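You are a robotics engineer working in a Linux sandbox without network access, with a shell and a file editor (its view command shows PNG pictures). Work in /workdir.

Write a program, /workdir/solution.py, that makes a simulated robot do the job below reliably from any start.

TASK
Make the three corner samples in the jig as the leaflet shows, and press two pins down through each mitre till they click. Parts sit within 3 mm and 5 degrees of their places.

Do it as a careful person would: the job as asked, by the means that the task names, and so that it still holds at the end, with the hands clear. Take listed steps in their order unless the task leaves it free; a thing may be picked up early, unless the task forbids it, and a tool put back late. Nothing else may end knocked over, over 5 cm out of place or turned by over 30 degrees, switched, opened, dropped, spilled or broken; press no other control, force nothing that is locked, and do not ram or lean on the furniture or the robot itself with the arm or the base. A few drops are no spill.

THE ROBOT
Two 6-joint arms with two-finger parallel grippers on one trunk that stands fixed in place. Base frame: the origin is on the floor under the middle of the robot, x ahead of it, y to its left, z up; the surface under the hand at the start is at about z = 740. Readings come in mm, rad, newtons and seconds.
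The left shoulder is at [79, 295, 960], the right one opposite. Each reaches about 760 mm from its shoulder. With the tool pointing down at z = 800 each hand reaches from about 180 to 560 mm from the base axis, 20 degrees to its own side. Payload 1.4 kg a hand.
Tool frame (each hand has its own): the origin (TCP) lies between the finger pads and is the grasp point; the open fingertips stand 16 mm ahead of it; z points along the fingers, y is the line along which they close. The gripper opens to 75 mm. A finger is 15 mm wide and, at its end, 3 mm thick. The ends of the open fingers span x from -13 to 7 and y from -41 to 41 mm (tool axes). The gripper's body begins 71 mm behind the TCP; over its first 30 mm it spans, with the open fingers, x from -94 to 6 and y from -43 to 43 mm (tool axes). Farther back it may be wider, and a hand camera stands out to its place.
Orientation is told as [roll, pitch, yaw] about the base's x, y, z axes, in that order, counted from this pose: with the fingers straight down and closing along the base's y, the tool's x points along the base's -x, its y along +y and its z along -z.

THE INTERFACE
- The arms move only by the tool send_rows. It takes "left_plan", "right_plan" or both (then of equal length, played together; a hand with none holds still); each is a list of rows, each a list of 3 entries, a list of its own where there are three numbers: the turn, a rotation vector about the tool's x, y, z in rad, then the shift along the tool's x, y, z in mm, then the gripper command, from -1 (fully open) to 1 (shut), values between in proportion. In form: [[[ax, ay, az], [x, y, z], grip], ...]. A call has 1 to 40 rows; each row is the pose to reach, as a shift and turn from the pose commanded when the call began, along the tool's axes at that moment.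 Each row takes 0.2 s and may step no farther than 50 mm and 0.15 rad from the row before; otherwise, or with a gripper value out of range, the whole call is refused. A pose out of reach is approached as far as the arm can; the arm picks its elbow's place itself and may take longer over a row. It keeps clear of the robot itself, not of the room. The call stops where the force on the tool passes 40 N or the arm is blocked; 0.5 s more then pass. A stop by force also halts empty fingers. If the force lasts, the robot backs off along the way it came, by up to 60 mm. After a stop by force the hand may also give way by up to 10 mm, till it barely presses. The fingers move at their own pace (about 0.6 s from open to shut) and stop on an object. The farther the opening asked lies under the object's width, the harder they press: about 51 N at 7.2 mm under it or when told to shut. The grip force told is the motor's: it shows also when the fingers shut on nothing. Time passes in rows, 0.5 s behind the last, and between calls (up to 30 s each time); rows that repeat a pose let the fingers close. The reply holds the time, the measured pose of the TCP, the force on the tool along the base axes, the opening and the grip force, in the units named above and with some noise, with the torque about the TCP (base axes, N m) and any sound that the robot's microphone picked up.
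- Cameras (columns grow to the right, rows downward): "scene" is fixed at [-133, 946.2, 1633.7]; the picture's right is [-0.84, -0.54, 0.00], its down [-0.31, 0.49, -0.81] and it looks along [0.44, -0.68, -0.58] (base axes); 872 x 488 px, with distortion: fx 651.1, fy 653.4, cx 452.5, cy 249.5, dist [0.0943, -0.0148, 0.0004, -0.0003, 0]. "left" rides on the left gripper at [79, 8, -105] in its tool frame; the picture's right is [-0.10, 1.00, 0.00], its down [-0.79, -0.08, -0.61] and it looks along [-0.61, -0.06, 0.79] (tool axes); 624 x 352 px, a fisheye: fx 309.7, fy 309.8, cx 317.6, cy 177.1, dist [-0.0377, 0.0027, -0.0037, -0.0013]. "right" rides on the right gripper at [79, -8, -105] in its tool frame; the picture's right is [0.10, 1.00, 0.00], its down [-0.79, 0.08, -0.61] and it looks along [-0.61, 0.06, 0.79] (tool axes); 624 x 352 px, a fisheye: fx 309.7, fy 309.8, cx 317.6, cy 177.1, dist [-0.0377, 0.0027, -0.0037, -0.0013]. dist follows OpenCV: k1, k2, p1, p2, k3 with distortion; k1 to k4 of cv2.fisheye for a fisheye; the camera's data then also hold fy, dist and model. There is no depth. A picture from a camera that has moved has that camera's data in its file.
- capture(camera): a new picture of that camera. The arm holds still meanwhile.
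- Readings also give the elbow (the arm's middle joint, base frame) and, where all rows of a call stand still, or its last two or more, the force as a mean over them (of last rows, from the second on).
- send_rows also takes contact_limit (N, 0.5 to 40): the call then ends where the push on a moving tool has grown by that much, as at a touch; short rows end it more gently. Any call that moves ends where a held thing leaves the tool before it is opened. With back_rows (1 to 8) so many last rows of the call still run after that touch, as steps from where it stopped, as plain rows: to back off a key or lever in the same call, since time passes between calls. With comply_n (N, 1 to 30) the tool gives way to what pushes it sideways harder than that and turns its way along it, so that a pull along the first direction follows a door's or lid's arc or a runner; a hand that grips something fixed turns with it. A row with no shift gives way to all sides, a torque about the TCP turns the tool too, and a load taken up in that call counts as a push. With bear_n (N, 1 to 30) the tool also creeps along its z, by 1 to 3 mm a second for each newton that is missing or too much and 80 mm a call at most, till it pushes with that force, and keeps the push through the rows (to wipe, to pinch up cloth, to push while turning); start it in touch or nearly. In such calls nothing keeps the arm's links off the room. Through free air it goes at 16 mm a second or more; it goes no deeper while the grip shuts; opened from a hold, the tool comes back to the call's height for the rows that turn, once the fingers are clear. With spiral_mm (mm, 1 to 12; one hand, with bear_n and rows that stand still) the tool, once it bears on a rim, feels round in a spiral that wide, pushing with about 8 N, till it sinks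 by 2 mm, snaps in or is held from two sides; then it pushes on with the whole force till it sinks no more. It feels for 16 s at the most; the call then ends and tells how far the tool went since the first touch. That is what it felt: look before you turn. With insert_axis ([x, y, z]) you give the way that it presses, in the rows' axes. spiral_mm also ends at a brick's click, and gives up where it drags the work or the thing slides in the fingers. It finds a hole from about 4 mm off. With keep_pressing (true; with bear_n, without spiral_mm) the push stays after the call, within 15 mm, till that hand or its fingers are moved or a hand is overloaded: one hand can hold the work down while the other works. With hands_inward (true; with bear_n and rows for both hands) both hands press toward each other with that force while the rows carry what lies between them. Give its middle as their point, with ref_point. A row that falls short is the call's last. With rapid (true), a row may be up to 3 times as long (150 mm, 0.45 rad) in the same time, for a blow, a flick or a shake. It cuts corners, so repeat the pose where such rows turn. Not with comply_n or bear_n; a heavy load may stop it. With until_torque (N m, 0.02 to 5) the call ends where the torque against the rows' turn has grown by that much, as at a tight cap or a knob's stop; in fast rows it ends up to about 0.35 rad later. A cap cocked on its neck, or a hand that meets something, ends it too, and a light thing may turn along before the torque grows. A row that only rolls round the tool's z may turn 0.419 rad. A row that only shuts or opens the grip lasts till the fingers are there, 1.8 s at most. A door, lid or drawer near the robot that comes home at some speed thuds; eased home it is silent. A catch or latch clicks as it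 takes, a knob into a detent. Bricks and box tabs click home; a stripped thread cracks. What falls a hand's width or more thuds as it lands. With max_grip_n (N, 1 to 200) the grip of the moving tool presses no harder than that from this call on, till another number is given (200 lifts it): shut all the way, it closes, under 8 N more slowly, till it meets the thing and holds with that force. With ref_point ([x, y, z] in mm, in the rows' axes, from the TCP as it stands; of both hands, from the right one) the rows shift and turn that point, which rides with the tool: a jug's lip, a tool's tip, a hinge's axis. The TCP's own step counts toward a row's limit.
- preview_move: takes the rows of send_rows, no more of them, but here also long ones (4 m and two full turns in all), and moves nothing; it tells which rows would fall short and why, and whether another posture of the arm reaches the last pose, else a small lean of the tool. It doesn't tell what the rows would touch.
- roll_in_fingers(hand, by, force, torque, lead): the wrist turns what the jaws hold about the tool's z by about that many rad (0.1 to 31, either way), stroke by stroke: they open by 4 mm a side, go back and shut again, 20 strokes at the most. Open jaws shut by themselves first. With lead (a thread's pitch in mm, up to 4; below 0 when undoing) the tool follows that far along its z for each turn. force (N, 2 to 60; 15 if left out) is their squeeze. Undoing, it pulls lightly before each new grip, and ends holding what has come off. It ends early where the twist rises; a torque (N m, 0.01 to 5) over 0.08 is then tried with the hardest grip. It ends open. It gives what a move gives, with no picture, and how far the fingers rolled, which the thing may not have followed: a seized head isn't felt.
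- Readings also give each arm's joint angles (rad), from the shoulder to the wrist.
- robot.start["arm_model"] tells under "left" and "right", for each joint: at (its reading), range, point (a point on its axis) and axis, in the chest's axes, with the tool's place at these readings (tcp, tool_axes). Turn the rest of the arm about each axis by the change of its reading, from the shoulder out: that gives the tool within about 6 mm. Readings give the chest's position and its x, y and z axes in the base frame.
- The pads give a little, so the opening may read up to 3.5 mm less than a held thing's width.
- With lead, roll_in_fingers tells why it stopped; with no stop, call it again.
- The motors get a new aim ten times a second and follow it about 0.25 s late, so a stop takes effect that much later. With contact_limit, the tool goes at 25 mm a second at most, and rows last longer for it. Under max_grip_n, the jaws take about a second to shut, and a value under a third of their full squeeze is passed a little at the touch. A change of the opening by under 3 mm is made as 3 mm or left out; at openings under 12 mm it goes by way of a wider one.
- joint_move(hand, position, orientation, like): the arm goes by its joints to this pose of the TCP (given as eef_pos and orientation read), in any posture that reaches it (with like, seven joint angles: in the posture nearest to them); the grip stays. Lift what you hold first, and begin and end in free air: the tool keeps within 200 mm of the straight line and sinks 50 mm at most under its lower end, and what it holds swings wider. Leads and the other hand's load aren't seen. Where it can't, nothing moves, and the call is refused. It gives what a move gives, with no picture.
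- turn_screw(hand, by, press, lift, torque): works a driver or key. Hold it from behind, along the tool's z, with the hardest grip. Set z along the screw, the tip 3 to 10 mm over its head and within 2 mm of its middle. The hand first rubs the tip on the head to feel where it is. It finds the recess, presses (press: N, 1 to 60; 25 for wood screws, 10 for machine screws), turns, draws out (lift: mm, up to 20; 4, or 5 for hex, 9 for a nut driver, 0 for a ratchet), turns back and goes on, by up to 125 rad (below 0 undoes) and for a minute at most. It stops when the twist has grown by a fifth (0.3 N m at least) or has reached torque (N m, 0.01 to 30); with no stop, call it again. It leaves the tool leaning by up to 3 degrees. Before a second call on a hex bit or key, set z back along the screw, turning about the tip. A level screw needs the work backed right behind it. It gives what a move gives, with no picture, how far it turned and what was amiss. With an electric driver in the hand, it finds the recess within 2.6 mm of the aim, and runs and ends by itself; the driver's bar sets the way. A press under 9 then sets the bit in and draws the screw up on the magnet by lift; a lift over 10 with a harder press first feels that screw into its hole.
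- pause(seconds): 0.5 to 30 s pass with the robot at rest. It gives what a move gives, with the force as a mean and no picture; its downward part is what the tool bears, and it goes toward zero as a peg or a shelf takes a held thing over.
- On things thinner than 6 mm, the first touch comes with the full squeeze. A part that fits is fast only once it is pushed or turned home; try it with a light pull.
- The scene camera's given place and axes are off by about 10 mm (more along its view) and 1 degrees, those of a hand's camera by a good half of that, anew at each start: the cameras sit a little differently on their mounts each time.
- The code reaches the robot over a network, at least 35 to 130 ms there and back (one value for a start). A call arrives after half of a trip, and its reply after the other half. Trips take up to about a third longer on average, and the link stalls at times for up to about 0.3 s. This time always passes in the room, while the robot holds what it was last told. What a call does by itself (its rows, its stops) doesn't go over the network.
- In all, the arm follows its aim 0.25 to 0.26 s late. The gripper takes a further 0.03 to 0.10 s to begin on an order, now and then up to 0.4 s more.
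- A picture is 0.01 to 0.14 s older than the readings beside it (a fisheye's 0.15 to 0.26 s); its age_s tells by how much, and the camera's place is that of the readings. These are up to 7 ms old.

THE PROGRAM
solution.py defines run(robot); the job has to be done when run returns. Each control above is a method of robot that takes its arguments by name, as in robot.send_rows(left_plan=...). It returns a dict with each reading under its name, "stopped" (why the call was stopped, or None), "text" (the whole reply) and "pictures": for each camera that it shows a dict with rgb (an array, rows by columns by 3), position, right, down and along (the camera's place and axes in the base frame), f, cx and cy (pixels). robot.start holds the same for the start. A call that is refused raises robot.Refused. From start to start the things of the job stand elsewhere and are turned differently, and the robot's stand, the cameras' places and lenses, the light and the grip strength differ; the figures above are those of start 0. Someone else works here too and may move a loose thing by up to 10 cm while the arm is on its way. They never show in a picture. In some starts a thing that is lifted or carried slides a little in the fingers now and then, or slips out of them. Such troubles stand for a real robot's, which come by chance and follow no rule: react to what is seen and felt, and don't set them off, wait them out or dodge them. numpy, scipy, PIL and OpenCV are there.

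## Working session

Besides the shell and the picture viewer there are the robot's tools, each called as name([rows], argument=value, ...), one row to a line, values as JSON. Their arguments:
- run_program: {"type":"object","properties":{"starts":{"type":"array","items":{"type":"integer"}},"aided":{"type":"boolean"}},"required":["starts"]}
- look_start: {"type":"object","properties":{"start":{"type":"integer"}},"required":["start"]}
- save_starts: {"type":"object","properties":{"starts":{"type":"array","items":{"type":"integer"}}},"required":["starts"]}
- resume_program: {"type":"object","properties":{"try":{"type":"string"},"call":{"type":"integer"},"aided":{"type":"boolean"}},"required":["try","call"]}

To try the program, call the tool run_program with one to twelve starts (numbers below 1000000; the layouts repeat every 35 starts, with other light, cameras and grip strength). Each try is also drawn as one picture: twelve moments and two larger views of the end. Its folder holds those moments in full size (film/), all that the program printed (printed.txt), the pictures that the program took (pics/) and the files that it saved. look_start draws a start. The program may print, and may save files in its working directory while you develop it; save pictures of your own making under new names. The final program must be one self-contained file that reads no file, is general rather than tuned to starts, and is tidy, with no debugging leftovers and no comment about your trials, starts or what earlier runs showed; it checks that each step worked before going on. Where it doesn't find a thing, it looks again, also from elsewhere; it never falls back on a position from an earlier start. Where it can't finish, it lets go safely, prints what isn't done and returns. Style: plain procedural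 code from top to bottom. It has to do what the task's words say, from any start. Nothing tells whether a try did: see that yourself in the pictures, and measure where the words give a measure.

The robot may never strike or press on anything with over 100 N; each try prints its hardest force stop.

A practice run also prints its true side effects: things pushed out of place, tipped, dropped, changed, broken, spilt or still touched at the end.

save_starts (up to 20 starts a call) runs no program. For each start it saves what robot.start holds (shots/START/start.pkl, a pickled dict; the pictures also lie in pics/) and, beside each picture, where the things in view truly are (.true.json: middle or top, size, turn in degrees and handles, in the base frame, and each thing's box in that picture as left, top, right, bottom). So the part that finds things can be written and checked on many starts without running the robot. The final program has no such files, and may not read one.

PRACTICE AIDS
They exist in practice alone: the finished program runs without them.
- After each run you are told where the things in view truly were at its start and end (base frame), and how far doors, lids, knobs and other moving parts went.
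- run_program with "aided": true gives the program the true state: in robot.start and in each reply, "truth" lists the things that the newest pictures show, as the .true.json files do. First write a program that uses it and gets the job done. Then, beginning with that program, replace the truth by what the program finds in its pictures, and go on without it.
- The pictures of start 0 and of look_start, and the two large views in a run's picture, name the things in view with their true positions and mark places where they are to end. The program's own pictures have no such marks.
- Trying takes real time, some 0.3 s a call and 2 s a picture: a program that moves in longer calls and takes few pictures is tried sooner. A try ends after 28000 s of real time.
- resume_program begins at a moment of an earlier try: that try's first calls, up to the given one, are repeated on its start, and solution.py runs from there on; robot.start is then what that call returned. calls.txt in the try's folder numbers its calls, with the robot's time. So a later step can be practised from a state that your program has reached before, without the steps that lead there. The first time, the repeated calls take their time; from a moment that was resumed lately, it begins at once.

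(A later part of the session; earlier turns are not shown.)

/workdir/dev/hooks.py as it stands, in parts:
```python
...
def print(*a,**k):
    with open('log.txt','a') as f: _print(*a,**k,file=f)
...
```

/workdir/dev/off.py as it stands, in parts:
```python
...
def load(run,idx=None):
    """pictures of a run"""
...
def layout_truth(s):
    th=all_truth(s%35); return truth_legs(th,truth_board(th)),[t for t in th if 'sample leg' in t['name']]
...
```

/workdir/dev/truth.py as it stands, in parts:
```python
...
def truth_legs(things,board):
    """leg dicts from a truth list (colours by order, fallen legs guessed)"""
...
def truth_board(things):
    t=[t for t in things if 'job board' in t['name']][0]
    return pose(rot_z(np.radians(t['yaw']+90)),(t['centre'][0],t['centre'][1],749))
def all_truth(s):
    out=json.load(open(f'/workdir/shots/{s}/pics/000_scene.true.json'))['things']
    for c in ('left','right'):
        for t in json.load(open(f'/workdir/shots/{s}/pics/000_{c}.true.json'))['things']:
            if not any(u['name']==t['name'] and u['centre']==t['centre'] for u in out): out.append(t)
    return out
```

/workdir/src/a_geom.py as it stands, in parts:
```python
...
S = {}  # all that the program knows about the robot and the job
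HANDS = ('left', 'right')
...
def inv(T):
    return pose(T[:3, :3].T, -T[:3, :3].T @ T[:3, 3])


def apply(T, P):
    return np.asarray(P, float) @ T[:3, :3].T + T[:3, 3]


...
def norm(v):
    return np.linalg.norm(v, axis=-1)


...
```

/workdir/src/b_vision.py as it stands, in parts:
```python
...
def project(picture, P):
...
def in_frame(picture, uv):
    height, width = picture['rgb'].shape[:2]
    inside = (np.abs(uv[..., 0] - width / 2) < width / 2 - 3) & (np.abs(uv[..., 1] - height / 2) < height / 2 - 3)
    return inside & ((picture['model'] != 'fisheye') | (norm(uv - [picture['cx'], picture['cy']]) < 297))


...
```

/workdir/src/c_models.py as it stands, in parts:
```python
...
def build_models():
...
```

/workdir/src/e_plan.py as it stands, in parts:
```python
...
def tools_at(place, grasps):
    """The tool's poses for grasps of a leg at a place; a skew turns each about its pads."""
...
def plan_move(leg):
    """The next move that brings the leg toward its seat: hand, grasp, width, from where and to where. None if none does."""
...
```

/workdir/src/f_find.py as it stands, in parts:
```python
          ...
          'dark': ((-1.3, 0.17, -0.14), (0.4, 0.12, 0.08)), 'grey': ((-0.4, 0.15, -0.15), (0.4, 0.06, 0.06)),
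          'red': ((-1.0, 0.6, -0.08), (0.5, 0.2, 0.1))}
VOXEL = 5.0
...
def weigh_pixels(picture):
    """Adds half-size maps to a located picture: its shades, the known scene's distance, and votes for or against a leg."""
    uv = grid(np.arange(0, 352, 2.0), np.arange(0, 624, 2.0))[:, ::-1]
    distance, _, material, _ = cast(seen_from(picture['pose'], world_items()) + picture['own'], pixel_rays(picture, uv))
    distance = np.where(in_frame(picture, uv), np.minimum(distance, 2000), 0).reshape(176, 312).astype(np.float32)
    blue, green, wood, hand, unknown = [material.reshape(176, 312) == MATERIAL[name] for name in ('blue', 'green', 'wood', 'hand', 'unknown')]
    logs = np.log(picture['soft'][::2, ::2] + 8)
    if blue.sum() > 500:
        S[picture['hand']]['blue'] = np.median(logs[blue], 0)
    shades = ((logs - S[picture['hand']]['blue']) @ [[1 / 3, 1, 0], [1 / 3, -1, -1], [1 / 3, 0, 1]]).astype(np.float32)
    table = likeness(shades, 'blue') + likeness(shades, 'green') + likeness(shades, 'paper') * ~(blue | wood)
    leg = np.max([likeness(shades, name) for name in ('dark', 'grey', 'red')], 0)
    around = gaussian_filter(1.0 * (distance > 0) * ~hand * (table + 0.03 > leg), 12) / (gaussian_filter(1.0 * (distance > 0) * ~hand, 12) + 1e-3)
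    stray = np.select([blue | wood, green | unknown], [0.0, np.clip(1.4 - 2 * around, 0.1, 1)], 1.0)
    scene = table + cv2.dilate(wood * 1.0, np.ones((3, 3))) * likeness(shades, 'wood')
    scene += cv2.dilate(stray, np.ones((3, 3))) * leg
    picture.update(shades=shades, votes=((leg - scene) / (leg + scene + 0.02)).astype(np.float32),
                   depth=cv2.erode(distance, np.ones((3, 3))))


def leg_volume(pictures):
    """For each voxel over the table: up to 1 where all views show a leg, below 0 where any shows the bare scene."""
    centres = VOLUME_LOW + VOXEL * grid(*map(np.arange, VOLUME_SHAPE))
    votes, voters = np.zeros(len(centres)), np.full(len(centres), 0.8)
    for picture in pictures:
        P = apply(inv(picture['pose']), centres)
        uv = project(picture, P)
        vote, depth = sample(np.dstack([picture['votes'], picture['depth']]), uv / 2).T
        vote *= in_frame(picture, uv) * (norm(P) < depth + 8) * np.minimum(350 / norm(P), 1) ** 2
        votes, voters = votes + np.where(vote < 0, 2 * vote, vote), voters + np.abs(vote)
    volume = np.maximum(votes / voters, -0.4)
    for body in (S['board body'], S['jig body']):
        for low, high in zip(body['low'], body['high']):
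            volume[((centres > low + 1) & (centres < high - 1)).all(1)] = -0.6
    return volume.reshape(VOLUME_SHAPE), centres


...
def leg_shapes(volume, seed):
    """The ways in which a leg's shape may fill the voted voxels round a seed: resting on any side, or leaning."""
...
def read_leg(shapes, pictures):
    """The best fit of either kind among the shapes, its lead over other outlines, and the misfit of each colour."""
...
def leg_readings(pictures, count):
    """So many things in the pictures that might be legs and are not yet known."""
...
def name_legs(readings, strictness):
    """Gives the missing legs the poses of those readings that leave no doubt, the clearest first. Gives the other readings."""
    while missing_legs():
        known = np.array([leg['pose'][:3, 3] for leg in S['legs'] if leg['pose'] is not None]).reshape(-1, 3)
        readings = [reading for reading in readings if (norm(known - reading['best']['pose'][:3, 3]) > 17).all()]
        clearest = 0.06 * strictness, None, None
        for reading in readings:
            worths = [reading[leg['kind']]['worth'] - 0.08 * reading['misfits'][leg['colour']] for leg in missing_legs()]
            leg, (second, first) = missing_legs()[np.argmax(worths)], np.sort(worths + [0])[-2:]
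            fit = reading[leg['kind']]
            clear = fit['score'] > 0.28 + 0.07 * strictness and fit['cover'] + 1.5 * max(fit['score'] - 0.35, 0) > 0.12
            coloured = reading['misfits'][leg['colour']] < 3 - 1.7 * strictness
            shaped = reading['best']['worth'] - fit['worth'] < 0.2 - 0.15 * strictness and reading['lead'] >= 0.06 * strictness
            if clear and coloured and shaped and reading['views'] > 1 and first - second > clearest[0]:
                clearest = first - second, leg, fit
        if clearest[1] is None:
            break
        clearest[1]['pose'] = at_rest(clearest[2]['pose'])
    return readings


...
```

View /workdir/tmp/o.png

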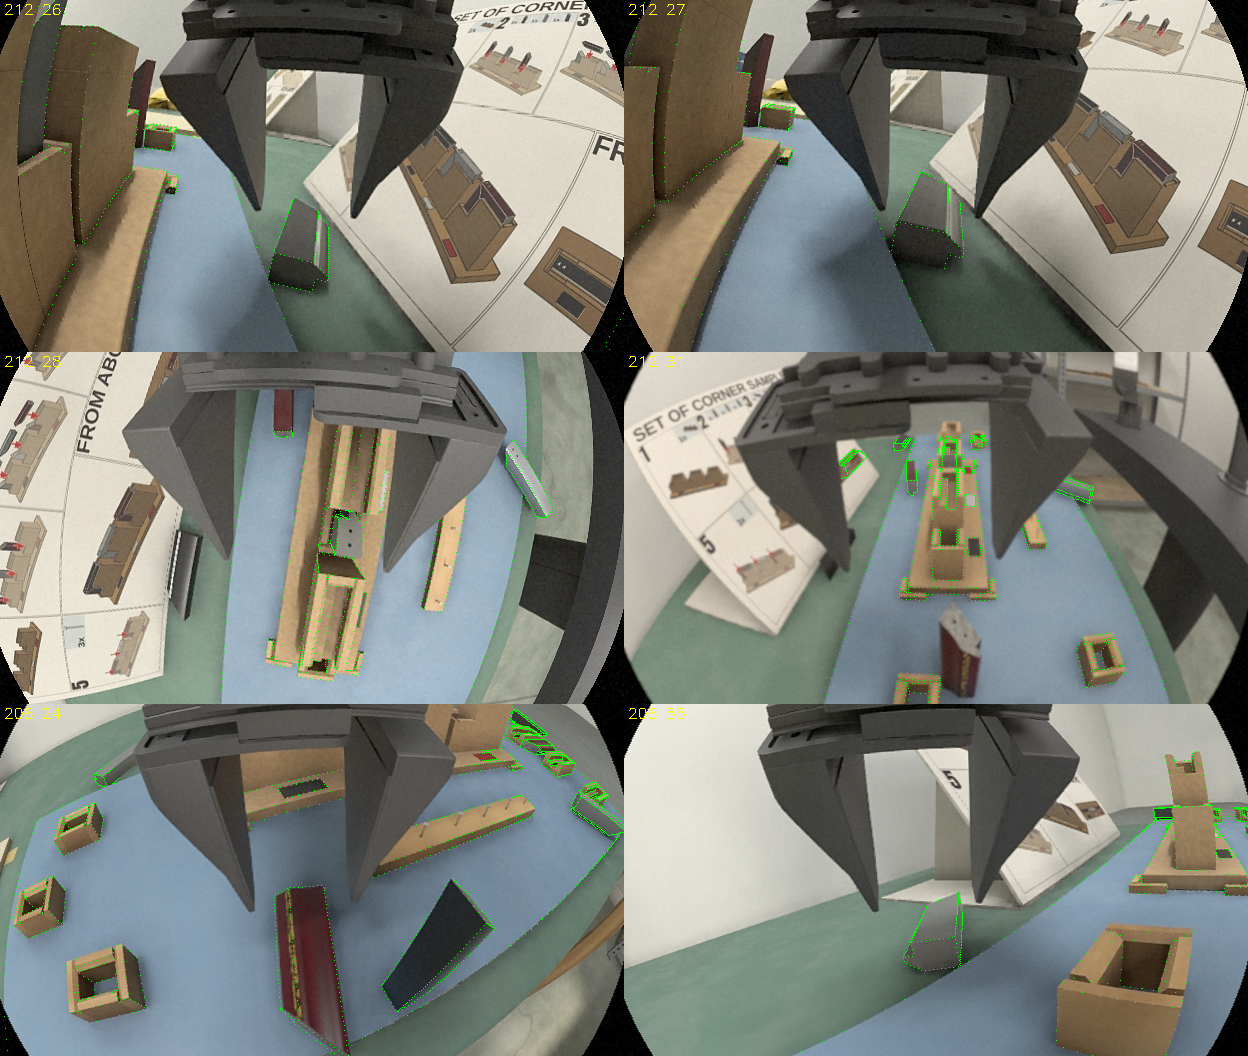

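```bash
cd /workdir; cat t94.py; cat dev/truth.py; python t94.py 038_start212 12; head -12 runs/038_start203/log.txt | cut -c1-200
```

```text
exec(open('dev/off.py').read())
run=sys.argv[1]; n=int(sys.argv[2]); pics=load(run,range(3,n+1))
for h in HANDS: S[h]={'holds':None}
rs=leg_readings(pics,9)
for r in rs:
    b=r['best']; print(b['kind'],b['pose'][:3,3].round(),b['pose'][2,:3],'score %.2f cover %.2f worth %.2f lead %.2f'%(b['score'],b['cover'],b['worth'],r['lead']),{k:round(v,1) for k,v in r['misfits'].items()},r['views'])
ims=[np.hstack([p['rgb'][::2,::2,::-1],cv2.cvtColor(((p['votes']+1)*127).astype(np.uint8),cv2.COLOR_GRAY2BGR)])[::-1,::-1] for p in pics[:6]]
cv2.imwrite('tmp/o.png',np.vstack([np.hstack(ims[k:k+2]) for k in (0,2,4)]))
import json,pickle
def truth_legs(things,board):
    """leg dicts from a truth list (colours by order, fallen legs guessed)"""
    legs=[]; n={'upright':0,'lying':0}
    for t in things:
        if 'sample leg' not in t['name']: continue
        kind=t['name'].split()[0]; colour=('black','grey','red')[n[kind]%3]; n[kind]+=1
        R=rot_z(np.radians(t['yaw']+90))
        if t['tilt']>5: R=R@rot_y(np.radians(t['tilt']))
        T=inv(board)@pose(R,t['centre'])
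        legs.append({'kind':kind,'colour':colour,'body':S['leg body'][kind,colour],'pose':T})
    return legs
def truth_board(things):
    t=[t for t in things if 'job board' in t['name']][0]
    return pose(rot_z(np.radians(t['yaw']+90)),(t['centre'][0],t['centre'][1],749))
def all_truth(s):
    out=json.load(open(f'/workdir/shots/{s}/pics/000_scene.true.json'))['things']
    for c in ('left','right'):
        for t in json.load(open(f'/workdir/shots/{s}/pics/000_{c}.true.json'))['things']:
            if not any(u['name']==t['name'] and u['centre']==t['centre'] for u in out): out.append(t)
    return out
lying [ 195. -367.   -0.] [ 1.   -0.    0.01] score 0.61 cover 0.82 worth 1.02 lead 0.23 {'red': np.float64(2.1), 'grey': np.float64(2.5), 'black': np.float64(0.0)} 2
lying [136. -92.  14.] [-0. -0.  1.] score 0.62 cover 0.43 worth 0.94 lead 0.09 {'red': np.float64(0.0), 'grey': np.float64(8.3), 'black': np.float64(7.7)} 3
upright [-18.  52.  49.] [ 0. -0.  1.] score 0.46 cover 0.52 worth 0.82 lead 0.28 {'red': np.float64(2.7), 'grey': np.float64(0.0), 'black': np.float64(2.3)} 5
upright [202. 125.  -2.] [-1.    0.02  0.  ] score 0.51 cover 0.44 worth 0.73 lead 0.15 {'red': np.float64(2.2), 'grey': np.float64(3.2), 'black': np.float64(0.0)} 5
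upright [ 44. 313.  50.] [ 0. -0.  1.] score 0.35 cover 0.55 worth 0.72 lead 0.22 {'red': np.float64(0.0), 'grey': np.float64(6.2), 'black': np.float64(5.3)} 4
lying [-153.  -52.   14.] [0.03 0.   1.  ] score 0.43 cover 0.30 worth 0.68 lead 0.14 {'red': np.float64(3.5), 'grey': np.float64(0.0), 'black': np.float64(2.9)} 5
lying [ 185. -371.   16.] [ 0.67 -0.01  0.74] score 0.27 cover 0.42 worth 0.48 lead 0.04 {'red': np.float64(2.1), 'grey': np.float64(2.1), 'black': np.float64(0.0)} 2
lying [260.  74.  49.] [-0.18  0.3  -0.94] score 0.25 cover 0.17 worth 0.34 lead 0.03 {'red': np.float64(1.0), 'grey': np.float64(3.2), 'black': np.float64(3.9)} 5
lying [255. -60.  48.] [0.18 0.11 0.98] score 0.12 cover 0.17 worth 0.30 lead 0.06 {'red': np.float64(0.0), 'grey': np.float64(3.6), 'black': np.float64(3.3)} 4
 found 1 14 missing [('upright', 'grey')]
 found 1 16 missing [('upright', 'grey')]
 found 0.7 18 missing [('upright', 'grey')]
 found 0.5 22 missing [('upright', 'grey')]
 found 0.2 25 missing [('upright', 'grey')]
 found 0 29 missing [('upright', 'grey')]
 found 0 33 missing [('upright', 'grey')]
upright red t 348 left n1 c3.7 w18 skew0.0 from [157. 365.  71.] [ 0.16  0.3  -0.94] to [ 60. -85. 102.] [ 0.   -0.34 -0.94] seat0.0
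  leg 38 0.47 52 [ -0.8  -0.4  -0.1   4.5  -3.8 -11.7]
  leg 39 0.60 72 [  0.5   0.1  -0.2  -0.4   3.6 -24.1]
  gap 17.1 [-0.4 -0.2  0.6  4.8 10.7  0.4]
  grasp 40 0.50 92 [-1.1 -0.2  1.8  5.9 12.3  0.9]
```

```bash
cd /workdir; cat > t100.py <<'E'
exec(open('dev/off.py').read())
build_models()
for s in range(35):
    th=all_truth(s); B=truth_board(th); o=[]
    for t in th:
        if 'leaflet' in t['name'] or 'stand' in t['name'] or 'instruction' in t['name']:
            o.append('%s %s %s yaw %d'%(t['name'][:14],apply(inv(B),t['centre']).round(),t['size'],t['yaw']))
    legs=truth_legs(th,B)
    print(s,B[:2,3],o,' '.join('%s(%d,%d,%d)'%(l['kind'][0],*l['pose'][:3,3]) for l in legs))
E
python t100.py; python t94.py 038_start212 18
```

```text
0 [480.  68.] [] u(-148,330,50) l(-20,-243,15) u(-98,129,50) l(75,-405,15) u(153,261,50) l(-137,-163,15)
1 [480. -82.] [] u(-151,194,50) l(-120,-263,15) u(202,158,35) l(-158,107,15) u(-95,-4,50) l(-94,-162,15)
2 [430. -82.] [] u(202,125,0) l(195,-367,0) u(-19,53,50) l(-153,-52,15) u(44,314,50) l(136,-92,15)
3 [ 530. -132.] [] u(-92,375,50) l(-131,-332,15) u(150,345,50) l(-154,-198,15) u(32,338,50) l(-3,-241,15)
4 [530.  68.] [] u(160,272,50) l(144,-371,15) u(-98,176,50) l(-137,56,15) u(-85,417,50) l(150,-252,15)
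5 [430.  68.] [] u(-39,262,50) l(-143,-94,15) u(-163,228,50) l(-150,57,15) u(-100,419,50) l(-133,-192,15)
6 [530.  18.] [] u(-62,310,50) l(-140,-178,15) u(161,359,50) l(-94,29,15) u(-76,385,50) l(-163,-99,15)
7 [480.  18.] [] u(-83,265,50) l(148,-76,15) u(135,170,50) l(-130,-75,15) u(158,124,50) l(-135,-284,15)
8 [480.  68.] [] u(-120,345,50) l(-153,-348,15) u(-23,172,50) l(-33,-374,15) u(-27,239,50) l(104,-242,9)
9 [480. -82.] [] u(-13,265,50) l(-129,-134,15) u(-161,286,50) l(153,-347,15) u(-176,166,41) l(153,-191,15)
10 [480.  68.] [] u(-106,362,50) l(38,-351,15) u(125,301,50) l(-158,-104,15) u(147,256,50) l(152,-32,15)
11 [530. -32.] [] u(-66,375,50) l(165,-375,15) u(151,400,50) l(-122,-207,15) u(-132,227,50) l(-124,-65,15)
12 [580. -32.] [] u(-42,274,50) l(129,-295,15) u(-12,116,50) l(-136,6,15) u(-152,138,50) l(-28,-192,15)
13 [ 530. -182.] [] u(-175,350,41) l(-192,-192,0) u(10,237,50) l(-134,65,15) u(-45,244,50) l(61,-231,15)
14 [580.  68.] [] u(-53,279,50) l(-114,16,15) u(150,402,50) l(-46,-377,15) u(1,330,50) l(-71,-198,15)
15 [380. -32.] ['leaflet [334. -14. 124.] [420.0, 193.0, 265.0] yaw -100'] u(-109,155,50) l(-65,-238,15) u(-145,329,50) l(-139,-82,15) u(23,257,50) l(217,-332,6)
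16 [530.  68.] [] u(-161,232,50) l(158,-361,15) u(14,278,50) l(-6,-278,15) u(103,389,50) l(-134,99,15)
17 [430. -32.] [] u(-40,354,50) l(-88,-394,15) u(32,289,50) l(-130,40,15) u(-24,222,50) l(-101,-106,15)
18 [530.  18.] [] u(-138,360,50) l(133,-375,15) u(-17,9,50) l(-108,-412,15) u(144,89,50) l(-137,-62,15)
19 [380. -82.] [] u(5,244,50) l(-154,-134,15) u(-65,367,50) l(-108,-249,15) u(-115,152,50) l(-129,-390,9)
20 [530. -32.] [] u(142,319,50) l(-43,-406,15) u(50,292,50) l(-132,-163,15) u(-5,231,50) l(134,-350,15)
21 [ 480. -132.] [] u(91,487,9) l(204,-328,0) u(-76,202,50) l(-67,-168,15) u(-12,297,50) l(-137,-382,15)
22 [480. -82.] [] u(-44,356,50) l(-57,-195,15) u(-31,172,50) l(-140,-174,9) u(61,290,50) l(-113,-50,15)
23 [ 380. -132.] ['leaflet [327. -50. 124.] [420.0, 193.0, 265.0] yaw -101'] u(-73,339,50) l(125,-381,15) u(138,377,50) l(-126,-188,15) u(-186,259,41) l(-40,-391,15)
24 [430. -32.] [] u(133,311,50) l(71,-254,15) u(16,263,50) l(-143,-160,15) u(-88,414,50) l(-161,-267,15)
25 [380.  18.] [] u(220,339,0) l(138,-382,15) u(144,154,50) l(-140,-385,15) u(-141,0,50) l(-95,-279,15)
26 [430.  18.] [] u(-21,122,50) l(150,-334,15) u(-134,191,50) l(35,-389,15) u(87,424,50) l(-193,-216,0)
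27 [430. -32.] [] u(83,404,50) l(47,-407,15) u(94,250,50) l(-160,-364,15) u(-98,211,50) l(194,-316,6)
28 [380.  18.] ['leaflet [317. 101. 124.] [420.0, 193.0, 265.0] yaw -79'] u(95,228,50) l(-61,-169,15) u(-124,160,50) l(-154,-250,15) u(159,369,50) l(-128,-55,15)
29 [530.  68.] [] u(137,400,50) l(0,-411,15) u(-61,145,50) l(152,-329,15) u(-134,15,50) l(-62,-234,15)
30 [ 430. -132.] ['leaflet [287. -50. 124.] [420.0, 193.0, 265.0] yaw -88'] u(-84,188,50) l(-54,-288,15) u(32,265,50) l(-152,-186,15) u(-18,272,50) l(-127,-301,15)
31 [530. -82.] [] u(-151,128,50) l(113,-400,15) u(222,292,0) l(-127,-252,15) u(-121,502,5) l(47,-339,9)
32 [380.  18.] ['leaflet [322.  -2. 124.] [420.0, 193.0, 265.0] yaw -97'] u(-129,382,50) l(-42,-361,15) u(112,421,50) l(28,-370,15) u(92,260,50) l(-154,-361,15)
33 [480. -32.] [] u(9,258,50) l(-152,-368,15) u(-130,321,50) l(-127,-122,15) u(-39,207,50) l(157,-291,15)
34 [530. -32.] [] u(132,405,50) l(55,-395,9) u(152,185,50) l(-131,-391,15) u(72,283,50) l(-150,-207,15)
lying [136. -92.  14.] [0.01 0.   1.  ] score 0.67 cover 0.64 worth 1.09 lead 0.18 {'red': np.float64(0.0), 'grey': np.float64(8.4), 'black': np.float64(7.7)} 4
lying [ 195. -367.   -0.] [ 1.   -0.    0.01] score 0.60 cover 0.65 worth 0.93 lead 0.27 {'red': np.float64(2.1), 'grey': np.float64(2.6), 'black': np.float64(0.0)} 4
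lying [ 195. -367.   -0.] [ 1.   -0.    0.01] score 0.60 cover 0.65 worth 0.93 lead 0.26 {'red': np.float64(2.1), 'grey': np.float64(2.6), 'black': np.float64(0.0)} 4
upright [-18.  52.  50.] [ 0. -0.  1.] score 0.45 cover 0.60 worth 0.85 lead 0.26 {'red': np.float64(3.0), 'grey': np.float64(0.0), 'black': np.float64(2.8)} 5
upright [202. 125.  -0.] [-1.   -0.04  0.01] score 0.50 cover 0.55 worth 0.78 lead 0.20 {'red': np.float64(2.2), 'grey': np.float64(3.2), 'black': np.float64(0.0)} 5
upright [ 45. 313.  50.] [-0.    0.01  1.  ] score 0.33 cover 0.66 worth 0.76 lead 0.20 {'red': np.float64(0.0), 'grey': np.float64(4.8), 'black': np.float64(3.7)} 5
lying [-153.  -52.   14.] [0.03 0.   1.  ] score 0.43 cover 0.30 worth 0.68 lead 0.14 {'red': np.float64(3.5), 'grey': np.float64(0.0), 'black': np.float64(2.9)} 5
upright [248. -68.  50.] [-0.45  0.89 -0.01] score 0.18 cover 0.26 worth 0.31 lead 0.04 {'red': np.float64(0.0), 'grey': np.float64(3.6), 'black': np.float64(3.4)} 5
lying [260.  82.  64.] [-0.09  0.59 -0.8 ] score 0.13 cover 0.23 worth 0.25 lead 0.00 {'red': np.float64(1.1), 'grey': np.float64(3.1), 'black': np.float64(3.8)} 5
```

```bash
cd /workdir; for d in runs/0[23]*; do n=$(ls $d/c0*.pkl 2>/dev/null | wc -l); f=$(grep -c found $d/log.txt 2>/dev/null); [ "$f" -gt 0 ] 2>/dev/null && echo -n "$(basename $d):$(( ${d##*start} % 35 )) "; done; echo; du -sh runs; df -h /workdir | tail -1
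```

```text
022_start105:0 022_start106:1 022_start108:3 022_start109:4 022_start110:5 022_start111:6 024_start105:0 024_start111:6 024_start116:11 024_start119:14 025_start140:0 025_start152:12 026_start140:0 026_start152:12 027_start140:0 027_start143:3 027_start152:12 027_start154:14 027_start157:17 027_start168:28 033_start175:0 033_start176:1 033_start178:3 033_start179:4 033_start181:6 033_start183:8 033_start184:9 033_start186:11 033_start188:13 033_start190:15 033_start191:16 033_start193:18 035_start17:17 035_start23:23 035_start24:24 035_start28:28 035_start30:30 035_start32:32 035_start40:5 035_start5:5 035_start52:17 035_start59:24 035_start65:30 035_start67:32 036_start24:24 036_start28:28 036_start30:30 036_start32:32 036_start5:5 037_start102:32 037_start17:17 037_start32:32 037_start40:5 037_start5:5 037_start52:17 037_start67:32 037_start75:5 037_start87:17 038_start201:26 038_start202:27 038_start203:28 038_start204:29 038_start205:30 038_start206:31 038_start207:32 038_start208:33 038_start209:34 038_start211:1 038_start212:2 038_start213:3 039_start210:0 039_start214:4 039_start215:5 039_start217:7 039_start227:17 039_start233:23 039_start234:24 039_start238:28 039_start240:30 039_start242:32 
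19G	runs
/dev/vda        252G   21G   61G  26% /
```

```bash
cd /workdir; cat > t101.py <<'E'
exec(open('dev/off.py').read())
for run in sys.argv[1:]:
    pics=load(run,range(3,15))
    for h in HANDS: S[h]={'holds':None}
    legs,_=layout_truth(int(run.split('start')[1])); P=np.array([l['pose'][:3,3] for l in legs])
    rs=leg_readings(pics,9); got=set(); out=[]
    for r in rs:
        b=r['best']; d=norm(P-b['pose'][:3,3]); k=d.argmin(); ok=d[k]<6
        tag='T' if ok and k not in got else 'dup' if d[k]<40 else 'F'
        if ok: got.add(k)
        if tag!='dup' and (tag=='F' and b['worth']>0.33 or tag=='T' and (b['worth']<0.8 or b['score']<0.4 or r['lead']<0.07 or min(r['misfits'].values())>1 or b['kind']!=legs[k]['kind'])):
            out.append('   %s %s %s r%d s%.2f c%.2f w%.2f lead%.2f mis%.1f v%d'%(tag,b['kind'][0]+(legs[k]['kind'][0] if ok else ''),b['pose'][:3,3].round(),b['rests'],b['score'],b['cover'],b['worth'],r['lead'],min(r['misfits'].values()),r['views']))
    print(run,'missed',[P[k].round().tolist() for k in range(6) if k not in got]); print('\n'.join(out),flush=True)
E
(python t101.py 038_start2{01,02,03,04,05,06,07,08,09,11,12,13} 039_start2{10,14,15,17} > tmp/a.txt &
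python t101.py 039_start2{27,33,34,38} 033_start1{81,83,84,86,88,90,91,93} 027_start15{2,4} > tmp/b.txt; wait); cat tmp/a.txt tmp/b.txt | grep -v '^$'
```

```text
038_start201 missed []
   T uu [ 87. 424.  49.] r1 s0.42 c0.50 w0.77 lead0.20 mis0.1 v2
   T uu [-133.  191.   50.] r1 s0.42 c0.27 w0.65 lead0.20 mis0.0 v5
   T ll [-193. -216.   -0.] r1 s0.45 c0.24 w0.57 lead0.13 mis0.0 v5
   F l [ 276. -136.   51.] r0 s0.17 c0.27 w0.41 lead0.03 mis0.0 v4
   F u [263.  23.  68.] r0 s0.09 c0.50 w0.35 lead0.01 mis0.4 v3
038_start202 missed []
   F l [261. -45.  50.] r0 s0.24 c0.28 w0.38 lead0.01 mis0.6 v5
   F u [ 260. -198.   56.] r0 s0.25 c0.24 w0.37 lead0.03 mis0.0 v4
038_start203 missed [[-124.0, 160.0, 50.0]]
   T uu [159. 370.  50.] r1 s0.48 c0.42 w0.79 lead0.28 mis0.0 v3
   T uu [ 95. 228.  49.] r1 s0.46 c0.41 w0.76 lead0.25 mis0.0 v5
   F l [279. -28.  51.] r0 s0.30 c0.29 w0.44 lead0.00 mis0.9 v5
   F l [277. -35.  53.] r0 s0.26 c0.31 w0.41 lead0.02 mis1.1 v5
038_start204 missed []
   F u [243. -62.  63.] r0 s0.31 c0.38 w0.50 lead0.02 mis0.3 v2
   F l [256. -86.  52.] r0 s0.34 c0.23 w0.46 lead0.00 mis1.0 v3
038_start205 missed []
   T ll [-152. -186.   14.] r1 s0.49 c0.31 w0.75 lead0.17 mis0.0 v5
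   T uu [-17. 272.  50.] r1 s0.33 c0.50 w0.68 lead0.20 mis0.3 v5
   F l [ 235. -167.   42.] r0 s0.18 c0.12 w0.34 lead0.05 mis0.0 v4
038_start206 missed []
   T uu [222. 293.  -0.] r1 s0.50 c0.29 w0.65 lead0.18 mis0.0 v4
   T uu [-121.  501.    5.] r1 s0.37 c0.50 w0.61 lead0.16 mis0.0 v3
   F l [  97. -413.   62.] r0 s0.28 c0.19 w0.37 lead0.07 mis0.0 v3
038_start207 missed []
038_start208 missed []
   T uu [-38. 207.  50.] r1 s0.39 c0.47 w0.73 lead0.31 mis0.0 v5
   F u [ 246. -172.   51.] r0 s0.26 c0.22 w0.37 lead0.03 mis0.3 v4
038_start209 missed []
   T uu [153. 184.  50.] r1 s0.34 c0.33 w0.61 lead0.14 mis0.9 v4
   F l [  15. -456.    0.] r1 s0.22 c0.05 w0.35 lead0.15 mis0.3 v3
038_start211 missed [[202.0, 158.0, 35.0]]
   T uu [-151.  194.   50.] r1 s0.50 c0.32 w0.76 lead0.27 mis0.0 v5
   T uu [-94.  -4.  50.] r1 s0.37 c0.49 w0.72 lead0.14 mis0.0 v5
   T ll [-158.  107.   14.] r1 s0.39 c0.27 w0.62 lead0.11 mis0.0 v5
   F l [255.  -1.  69.] r0 s0.11 c0.48 w0.35 lead0.03 mis0.3 v5
038_start212 missed []
   T uu [202. 125.  -2.] r1 s0.51 c0.44 w0.73 lead0.15 mis0.0 v5
   T uu [ 44. 313.  50.] r1 s0.35 c0.55 w0.72 lead0.22 mis0.0 v4
   T ll [-153.  -52.   14.] r1 s0.43 c0.30 w0.68 lead0.14 mis0.0 v5
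038_start213 missed []
   T uu [150. 345.  50.] r1 s0.51 c0.21 w0.71 lead0.18 mis0.0 v3
   T uu [ 32. 338.  50.] r1 s0.37 c0.45 w0.69 lead0.19 mis0.0 v5
   F l [ 271. -203.   55.] r0 s0.26 c0.23 w0.37 lead0.08 mis0.8 v5
039_start210 missed []
   T ll [-137. -163.   14.] r1 s0.40 c0.58 w0.79 lead0.10 mis0.0 v5
   T uu [-148.  330.   50.] r1 s0.42 c0.35 w0.69 lead0.18 mis0.1 v3
   F u [ 268. -131.   54.] r0 s0.26 c0.40 w0.46 lead0.04 mis0.0 v5
   F l [249.  34.  66.] r0 s0.10 c0.30 w0.36 lead0.01 mis0.0 v5
   F l [265.  16.  49.] r0 s0.16 c0.36 w0.34 lead0.01 mis0.5 v5
039_start214 missed []
   T uu [-86. 417.  50.] r1 s0.39 c0.51 w0.75 lead0.28 mis0.6 v4
039_start215 missed []
   T ll [-143.  -94.   14.] r1 s0.50 c0.34 w0.77 lead0.16 mis0.0 v5
   T ll [-150.   57.   14.] r1 s0.42 c0.32 w0.68 lead0.16 mis0.0 v5
   T uu [-163.  228.   50.] r1 s0.44 c0.19 w0.64 lead0.21 mis0.0 v4
   F u [ 236. -202.   51.] r0 s0.20 c0.36 w0.38 lead0.05 mis0.0 v3
039_start217 missed []
   T ll [-130.  -75.   14.] r1 s0.47 c0.46 w0.80 lead0.08 mis0.0 v5
   T uu [135. 170.  50.] r1 s0.50 c0.34 w0.77 lead0.24 mis0.0 v3
   T uu [159. 125.  50.] r1 s0.38 c0.30 w0.63 lead0.26 mis0.2 v5
   F u [ 217. -172.   64.] r0 s0.30 c0.15 w0.37 lead0.04 mis0.0 v5
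039_start227 missed []
   T uu [ 32. 289.  50.] r1 s0.44 c0.24 w0.66 lead0.33 mis0.0 v5
039_start233 missed []
   T uu [-185.  259.   41.] r1 s0.46 c0.20 w0.66 lead0.28 mis0.0 v4
   F u [ 237. -162.   57.] r0 s0.25 c0.22 w0.36 lead0.00 mis0.1 v2
   F l [  61. -460.    5.] r1 s0.23 c0.03 w0.34 lead0.03 mis0.2 v3
039_start234 missed []
039_start238 missed [[-124.0, 160.0, 50.0]]
   T uu [159. 370.  50.] r1 s0.51 c0.36 w0.79 lead0.35 mis0.0 v5
   T ll [-127.  -56.   14.] r1 s0.44 c0.49 w0.78 lead0.10 mis0.0 v5
   F l [273. -17.  48.] r0 s0.22 c0.28 w0.46 lead0.01 mis0.0 v5
033_start181 missed []
   T ll [-163.  -98.   14.] r1 s0.48 c0.38 w0.77 lead0.22 mis0.0 v5
   T uu [-76. 385.  50.] r1 s0.42 c0.46 w0.75 lead0.27 mis0.1 v4
   F u [ 246. -214.   54.] r0 s0.25 c0.20 w0.35 lead0.02 mis0.0 v5
033_start183 missed []
033_start184 missed []
   T ll [-129. -134.   14.] r1 s0.38 c0.67 w0.82 lead0.12 mis0.0 v5
   T ll [ 154. -346.   14.] r1 s0.50 c0.33 w0.76 lead0.08 mis0.0 v4
   T uu [-162.  286.   50.] r1 s0.42 c0.39 w0.71 lead0.22 mis0.0 v5
   T uu [-176.  167.   41.] r0 s0.45 c0.23 w0.66 lead0.30 mis0.0 v5
033_start186 missed []
   T uu [-66. 375.  50.] r1 s0.42 c0.53 w0.79 lead0.13 mis0.0 v3
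   T ll [-121. -206.   14.] r1 s0.47 c0.44 w0.78 lead0.12 mis0.0 v5
   T uu [-132.  228.   50.] r1 s0.35 c0.61 w0.75 lead0.24 mis0.3 v4
   T uu [152. 400.  50.] r1 s0.50 c0.12 w0.66 lead0.28 mis0.0 v4
   F l [ 253. -226.   52.] r0 s0.36 c0.27 w0.50 lead0.02 mis1.2 v4
   F u [ 242. -226.   55.] r0 s0.27 c0.26 w0.40 lead0.04 mis0.4 v4
033_start188 missed []
   T uu [-45. 244.  50.] r1 s0.37 c0.62 w0.78 lead0.24 mis0.0 v5
   T uu [-175.  350.   41.] r0 s0.51 c0.24 w0.73 lead0.33 mis0.0 v4
   T ll [-191. -192.   -0.] r1 s0.42 c0.33 w0.58 lead0.18 mis0.0 v4
   F l [ 247. -172.   51.] r0 s0.29 c0.22 w0.40 lead0.00 mis1.2 v5
   F l [ 242. -191.   50.] r0 s0.17 c0.21 w0.38 lead0.02 mis1.0 v5
   F u [ 234. -168.   55.] r0 s0.25 c0.22 w0.36 lead0.01 mis0.5 v5
033_start190 missed []
   T ll [-139.  -82.   14.] r1 s0.45 c0.28 w0.69 lead0.17 mis0.0 v5
   T ll [ 217. -332.    6.] r1 s0.51 c0.35 w0.68 lead0.02 mis0.0 v3
   F l [ 248. -133.   48.] r0 s0.15 c0.22 w0.36 lead0.02 mis0.3 v5
033_start191 missed []
   T uu [103. 389.  50.] r1 s0.45 c0.48 w0.79 lead0.25 mis0.0 v4
   T uu [-161.  232.   50.] r1 s0.40 c0.34 w0.67 lead0.25 mis0.0 v4
033_start193 missed []
   F l [ 270. -147.   55.] r0 s0.27 c0.18 w0.36 lead0.02 mis0.8 v5
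027_start152 missed []
   F u [267. -69.  55.] r0 s0.27 c0.15 w0.34 lead0.00 mis1.4 v5
027_start154 missed []
   T uu [150. 401.  50.] r1 s0.52 c0.30 w0.77 lead0.18 mis0.0 v3
   T uu [  1. 331.  50.] r1 s0.34 c0.65 w0.76 lead0.20 mis0.0 v3
   F l [ 268. -139.   55.] r0 s0.29 c0.18 w0.38 lead0.03 mis0.7 v4
```

```bash
cd /workdir; cat > t102.py <<'E'
exec(open('dev/off.py').read())
run=sys.argv[1]; P=np.array(list(map(float,sys.argv[2].split(',')))); pics=load(run,range(3,15))
for h in HANDS: S[h]={'holds':None}
ims=[]
for p in pics:
    weigh_pixels(p); Q=apply(inv(p['pose']),P); uv=project(p,Q)
    if in_frame(p,uv):
        u,v=uv.astype(int); pad=lambda im: cv2.copyMakeBorder(im,70,70,70,70,0)[v:v+140,u:u+140][::-1,::-1]
        ims.append(np.vstack([pad(p['rgb'][:,:,::-1]),pad(cv2.cvtColor(cv2.resize(((p['votes']+1)*127).astype(np.uint8),None,fx=2,fy=2),cv2.COLOR_GRAY2BGR))]))
        print(p['n'],p['hand'],norm(Q).round(),p['shades'][v//2,u//2],p['votes'][v//2,u//2],p['depth'][v//2,u//2])
cv2.imwrite('tmp/o.png',cv2.resize(np.hstack(ims),None,fx=1.2,fy=1.2))
vol,c=leg_volume(pics); g=(gaussian_filter(vol,1.3)-0.7*gaussian_filter(vol,4)).ravel(); near=norm(c-P)<40; print('seed strength',g[near].max(),'max',g.max())
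sh=leg_shapes(vol,c[near][g[near].argmax()]); print([(s['pose'][:3,3].round(),round(s['full'],2)) for s in sh[:3]])
r=read_leg(sh,pics); b=r['best']; print(b['kind'],b['pose'][:3,3],b['score'],b['cover'],b['worth'],r['lead'],r['misfits'])
E
python t102.py 038_start203 -124,160,50
```

```text
3 left 307.0 [-0.38  0.08 -0.04] 0.14220281 374.18158
4 left 340.0 [-0.5   0.06 -0.03] -0.23109841 403.6114
6 left 490.0 [-0.41  0.13 -0.09] 0.48580593 611.043
7 left 347.0 [-0.51  0.1  -0.05] 0.20832422 438.72137
8 left 278.0 [-0.86  0.03 -0.01] -0.032322522 347.4515
9 right 680.0 [-0.52  0.1  -0.04] 0.5681532 834.2579
12 right 722.0 [-0.98  0.15 -0.2 ] -0.0033707058 123.62879
13 right 719.0 [-0.55  0.12 -0.07] 0.8951531 843.25757
seed strength 0.5157974008722421 max 0.8408155763743066
[(array([-212.,  125.,    6.]), np.float64(0.11)), (array([-216.,  147.,    0.]), np.float64(0.03)), (array([-128.,  157.,   50.]), np.float64(-0.01))]
upright [-123.53  160.15   49.87] 0.5063981552662798 0.0025940348857676552 0.6076951727091636 0.19418540295574693 {'red': np.float64(3.855979876571601), 'grey': np.float64(0.0), 'black': np.float64(2.868389594554901)}
```

View /workdir/tmp/o.png

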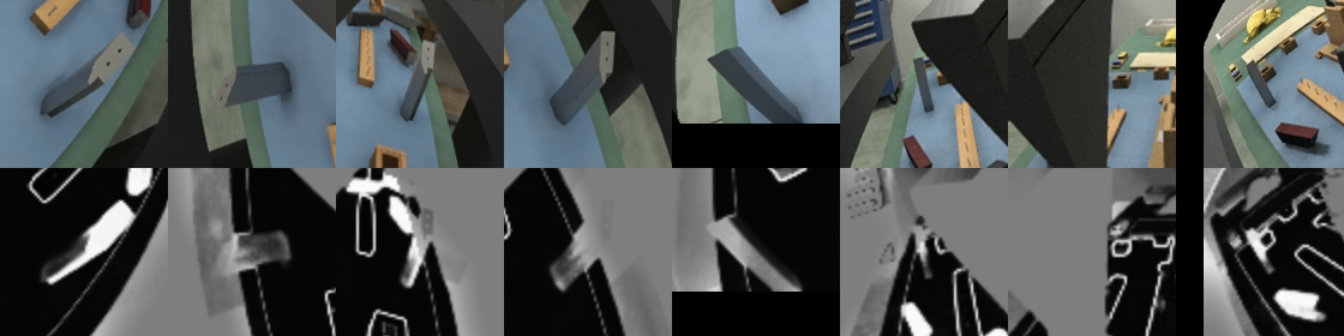

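```bash
cd /workdir; cp -r src src_bak39; cat > tmp/ed.py <<'E'
import sys; sys.path.insert(0,'dev'); from sub import sub
f='src/f_find.py'
sub(f,"""          'red': ((-1.0, 0.6, -0.08), (0.5, 0.2, 0.1))}""","""          'red': ((-1.0, 0.6, -0.08), (0.5, 0.2, 0.1)), 'mirrored blue': ((-0.6, 0.08, -0.045), (0.3, 0.035, 0.03))}""")
sub(f,"for name in ('dark', 'grey', 'red')], 0)","for name in ('dark', 'grey', 'red', 'mirrored blue')], 0)")
sub(f,"""    volume = np.maximum(votes / voters, -0.4)
""","""    volume = np.maximum(votes / voters, -0.4)
    volume[(centres[:, 0] > 235) & (centres[:, 2] > 35)] = -0.1  # the leaflet's drawings look like legs
""")
sub(f,"""            clear = fit['score'] > 0.28 + 0.07 * strictness and fit['cover'] + 1.5 * max(fit['score'] - 0.35, 0) > 0.12
""","""            clear = fit['score'] > 0.27 and fit['worth'] + 0.08 * fit['rests'] > 0.5 + 0.12 * strictness
""")
E
python tmp/ed.py; (python t101.py 038_start2{01,02,03,04,05,06,07,08,09,11,12,13} 039_start2{10,14,15,17} > tmp/a.txt &
python t101.py 039_start2{27,33,34,38} 033_start1{81,83,84,86,88,90,91,93} 027_start15{2,4} > tmp/b.txt; wait); cat tmp/a.txt tmp/b.txt | grep -v '^$' | grep -v -E 'T .* w0\.(7|6[5-9])'
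```

```text
038_start201 missed []
   T ll [-193. -216.   -0.] r1 s0.45 c0.24 w0.57 lead0.13 mis0.0 v5
038_start202 missed []
   F l [ 234. -229.   76.] r0 s0.24 c0.24 w0.36 lead0.01 mis0.0 v3
038_start203 missed []
   T uu [159. 370.  50.] r1 s0.48 c0.43 w0.80 lead0.29 mis0.0 v3
038_start204 missed []
038_start205 missed []
   F l [ 220. -159.   52.] r0 s0.24 c0.12 w0.40 lead0.03 mis0.6 v3
   F l [224. -19.  62.] r0 s0.12 c0.34 w0.39 lead0.07 mis0.5 v4
038_start206 missed []
   T uu [-121.  501.    5.] r1 s0.37 c0.50 w0.61 lead0.16 mis0.0 v3
   F l [  91. -413.   62.] r0 s0.29 c0.19 w0.49 lead0.15 mis0.0 v3
   F u [ 232. -107.   56.] r0 s0.26 c0.16 w0.34 lead0.03 mis0.2 v5
038_start207 missed []
038_start208 missed []
038_start209 missed []
   T uu [154. 183.  50.] r1 s0.33 c0.32 w0.59 lead0.12 mis0.9 v4
   F l [  14. -456.    0.] r1 s0.22 c0.05 w0.35 lead0.15 mis0.3 v3
038_start211 missed [[202.0, 158.0, 35.0]]
   F u [239. -32.  57.] r0 s0.26 c0.17 w0.35 lead0.00 mis0.6 v5
038_start212 missed []
   F l [ 163. -257.   92.] r0 s0.23 c0.03 w0.34 lead0.23 mis0.7 v4
038_start213 missed []
039_start210 missed []
039_start214 missed []
039_start215 missed []
   F l [ 229. -188.   51.] r0 s0.17 c0.29 w0.42 lead0.03 mis0.2 v4
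   F u [ 251. -206.   26.] r0 s0.14 c0.45 w0.36 lead0.01 mis0.0 v2
039_start217 missed []
   T ll [-130.  -75.   14.] r1 s0.47 c0.51 w0.82 lead0.06 mis0.0 v5
   T uu [159. 125.  50.] r1 s0.38 c0.30 w0.63 lead0.27 mis0.2 v5
   F u [128. -88.  77.] r0 s0.32 c0.20 w0.42 lead0.10 mis0.0 v5
039_start227 missed []
039_start233 missed []
   F u [ 232. -169.   55.] r0 s0.26 c0.16 w0.34 lead0.01 mis0.4 v4
039_start234 missed []
039_start238 missed []
033_start181 missed []
   F l [236. -70.  49.] r0 s0.25 c0.18 w0.34 lead0.02 mis1.0 v5
033_start183 missed []
033_start184 missed []
   T ll [-129. -134.   14.] r1 s0.38 c0.70 w0.83 lead0.12 mis0.0 v5
   F l [218. -32.  56.] r0 s0.32 c0.17 w0.40 lead0.02 mis0.0 v4
033_start186 missed []
   T uu [-66. 375.  50.] r1 s0.42 c0.55 w0.80 lead0.13 mis0.0 v3
   F l [ 240. -221.   56.] r0 s0.25 c0.26 w0.39 lead0.01 mis0.3 v4
033_start188 missed []
   T ll [-191. -192.   -0.] r1 s0.42 c0.33 w0.58 lead0.16 mis0.0 v4
   F l [ 235. -156.   55.] r0 s0.24 c0.20 w0.34 lead0.02 mis0.5 v5
033_start190 missed []
   F l [-203.   55.    7.] r1 s0.21 c0.07 w0.35 lead0.03 mis0.1 v4
033_start191 missed []
033_start193 missed []
   F l [-209.  121.    8.] r1 s0.20 c0.06 w0.33 lead0.06 mis0.8 v4
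027_start152 missed []
   T ll [-136.    6.   14.] r1 s0.42 c0.73 w0.89 lead0.07 mis0.0 v5
027_start154 missed []
   T uu [150. 401.  50.] r1 s0.52 c0.36 w0.80 lead0.18 mis0.0 v3
```

```bash
cd /workdir; cat t87.py | head -30; cat > t103.py <<'E'
exec(open('dev/off.py').read())
def state(run,n):
    p=load(run,[n])[0]; d=p['d']; S.update(seeking=False)
    S['legs']=[{'kind':k,'colour':c,'body':S['leg body'][k,c],'pose':T,'seated':False} for k,c,T in d['legs']]
    for h in HANDS: S[h]={'seen':[],'holds':None,'stand':S['board']}
    return p
def show(m):
    if not m: return None
    T=tools_at(m['from'],m['grasp']); G=tools_at(m['to'],m['grasp'])
    return '%s n%d c%.1f w%.0f skew%.1f from %s %s to %s %s %s'%(m['hand'],m['moves'],m['cost'],m['width'],m['from']['cost'],T[:3,3].round(),T[:3,2],G[:3,3].round(),G[:3,2],'seat%.1f'%m['to']['cost'] if 'seat' in m['to'] else 'rest')
if __name__=='__main__':
    state('038_start206',25); leg=S['legs'][0]; print(leg['pose']); R=leg['pose'][:3,:3]; print((R@R.T-np.eye(3))*1e3)
    m=plan_move(leg); print(show(m)); print(m['to']['pose'])
E
python t103.py
```

```text
exec(open("t59.py").read().split("for run,i in")[0])
def case(name):
    run,i=name
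    if os.path.exists(f'runs/{run}/found.pkl'): setup(run)
    else:
        s=int(run.split('start')[1]); th=all_truth(s%35); S.update(seeking=False,jig=EYE,pins=list(PIN_PLACES),board=truth_board(th))
        fs=sorted(glob.glob(f'runs/{run}/c0[0-9][0-9].pkl')); S['legs']=[{'kind':k,'colour':c,'body':S['leg body'][k,c],'pose':None} for k in LEG_AXES for c in LEG_COLOURS]
        for f in fs[:60]:
            for l,(k,c,T) in zip(S['legs'],pickle.load(open(f,'rb'))['legs']):
                if l['pose'] is None: l['pose']=T
        for h in HANDS: S[h]={'seen':[],'holds':None,'stand':S['board']}
    for l in S['legs'][:i]: l['pose']=seat(l)
    return S['legs'][i]
CASES=[('033_start193',0),('033_start176',1),('021_start72',2),('021_start72',5),('021_start77',5),('021_start101',1),('021_start101',3)]
if __name__=='__main__':
 for name in CASES[:2]:
    leg=case(name); G=S['grasps'][leg['kind']]; world=obstacles(leg); print(name,leg['kind'],leg['colour'],leg['pose'][:3].round(2).tolist())
    for place in start_places(leg,True):
        c=rough_costs(place,G); ok=np.nonzero(np.isfinite(c))[0]; res=[]
        for j in ok[np.argsort(c[ok])][:150]:
            k,g=divmod(j,len(G['cost'])); res.append(why(world,place,HANDS[k],tools_at(place,G['pose'][g]),G['width'][g]))
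        if len(ok): print('  %.1f'%place['cost'],len(ok),dict(Counter(r[0] for r in res)),{n:round(float(max(r[1] for r in res if r[0]==n)),1) for n in ('finger','housing') if any(r[0]==n for r in res)})
[[   0.02   -0.3    -0.95 -118.68]
 [   0.     -0.95    0.3   178.8 ]
 [  -1.     -0.01   -0.02    6.11]
 [   0.      0.      0.      1.  ]]
[[0. 0. 0.]
 [0. 0. 0.]
 [0. 0. 0.]]
left n2 c11.5 w30 skew0.0 from [-99. 173.  20.] [ 0.02  0.   -1.  ] to [-100.  174.   22.] [ 0.  0. -1.] rest
[[   0.     -0.3    -0.95 -120.  ]
 [   0.     -0.95    0.3   180.  ]
 [  -1.     -0.     -0.      9.  ]
 [   0.      0.      0.      1.  ]]
```

```bash
cd /workdir; cat > t104.py <<'E'
exec(open('dev/off.py').read())
th=all_truth(12); B=truth_board(th)
for t in th: print(t['name'],apply(inv(B),t['centre']).round(),t['size'],t['yaw'])
E
python t104.py; cat dev/sub.py; cat L
```

```text
upright sample leg [-42. 274.  50.] [30.0, 18.0, 100.0] -17.0
lying sample leg [ 129. -295.   15.] [100.0, 18.0, 30.0] -77.0
upright sample leg [-12. 116.  50.] [30.0, 18.0, 100.0] 64.0
lying sample leg [-136.    6.   15.] [100.0, 18.0, 30.0] 179.0
upright sample leg [-152.  138.   50.] [30.0, 18.0, 100.0] -90.0
lying sample leg [ -28. -192.   15.] [100.0, 18.0, 30.0] -84.0
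corner sample job board [0. 0. 8.] [860.0, 330.0, 34.0] -90.0
keepsake button [-147.  520.    1.] [24.0, 24.0, 17.0] -90.0
pinning jig [60.  0. 49.] [390.0, 90.0, 99.0] -90.0
def sub(f,a,b):
    f=f if '/' in f else 'src/'+f
    s=open('/workdir/'+f).read(); assert s.count(a)==1,(f,a,s.count(a)); open('/workdir/'+f,'w').write(s.replace(a,b))
#!/bin/bash
# L [run prefix] : log of a run (default: the last)
d=$(ls -d /workdir/runs/${1}* | tail -1); cat $d/log.txt; tail -n 12 $d/printed.txt
```

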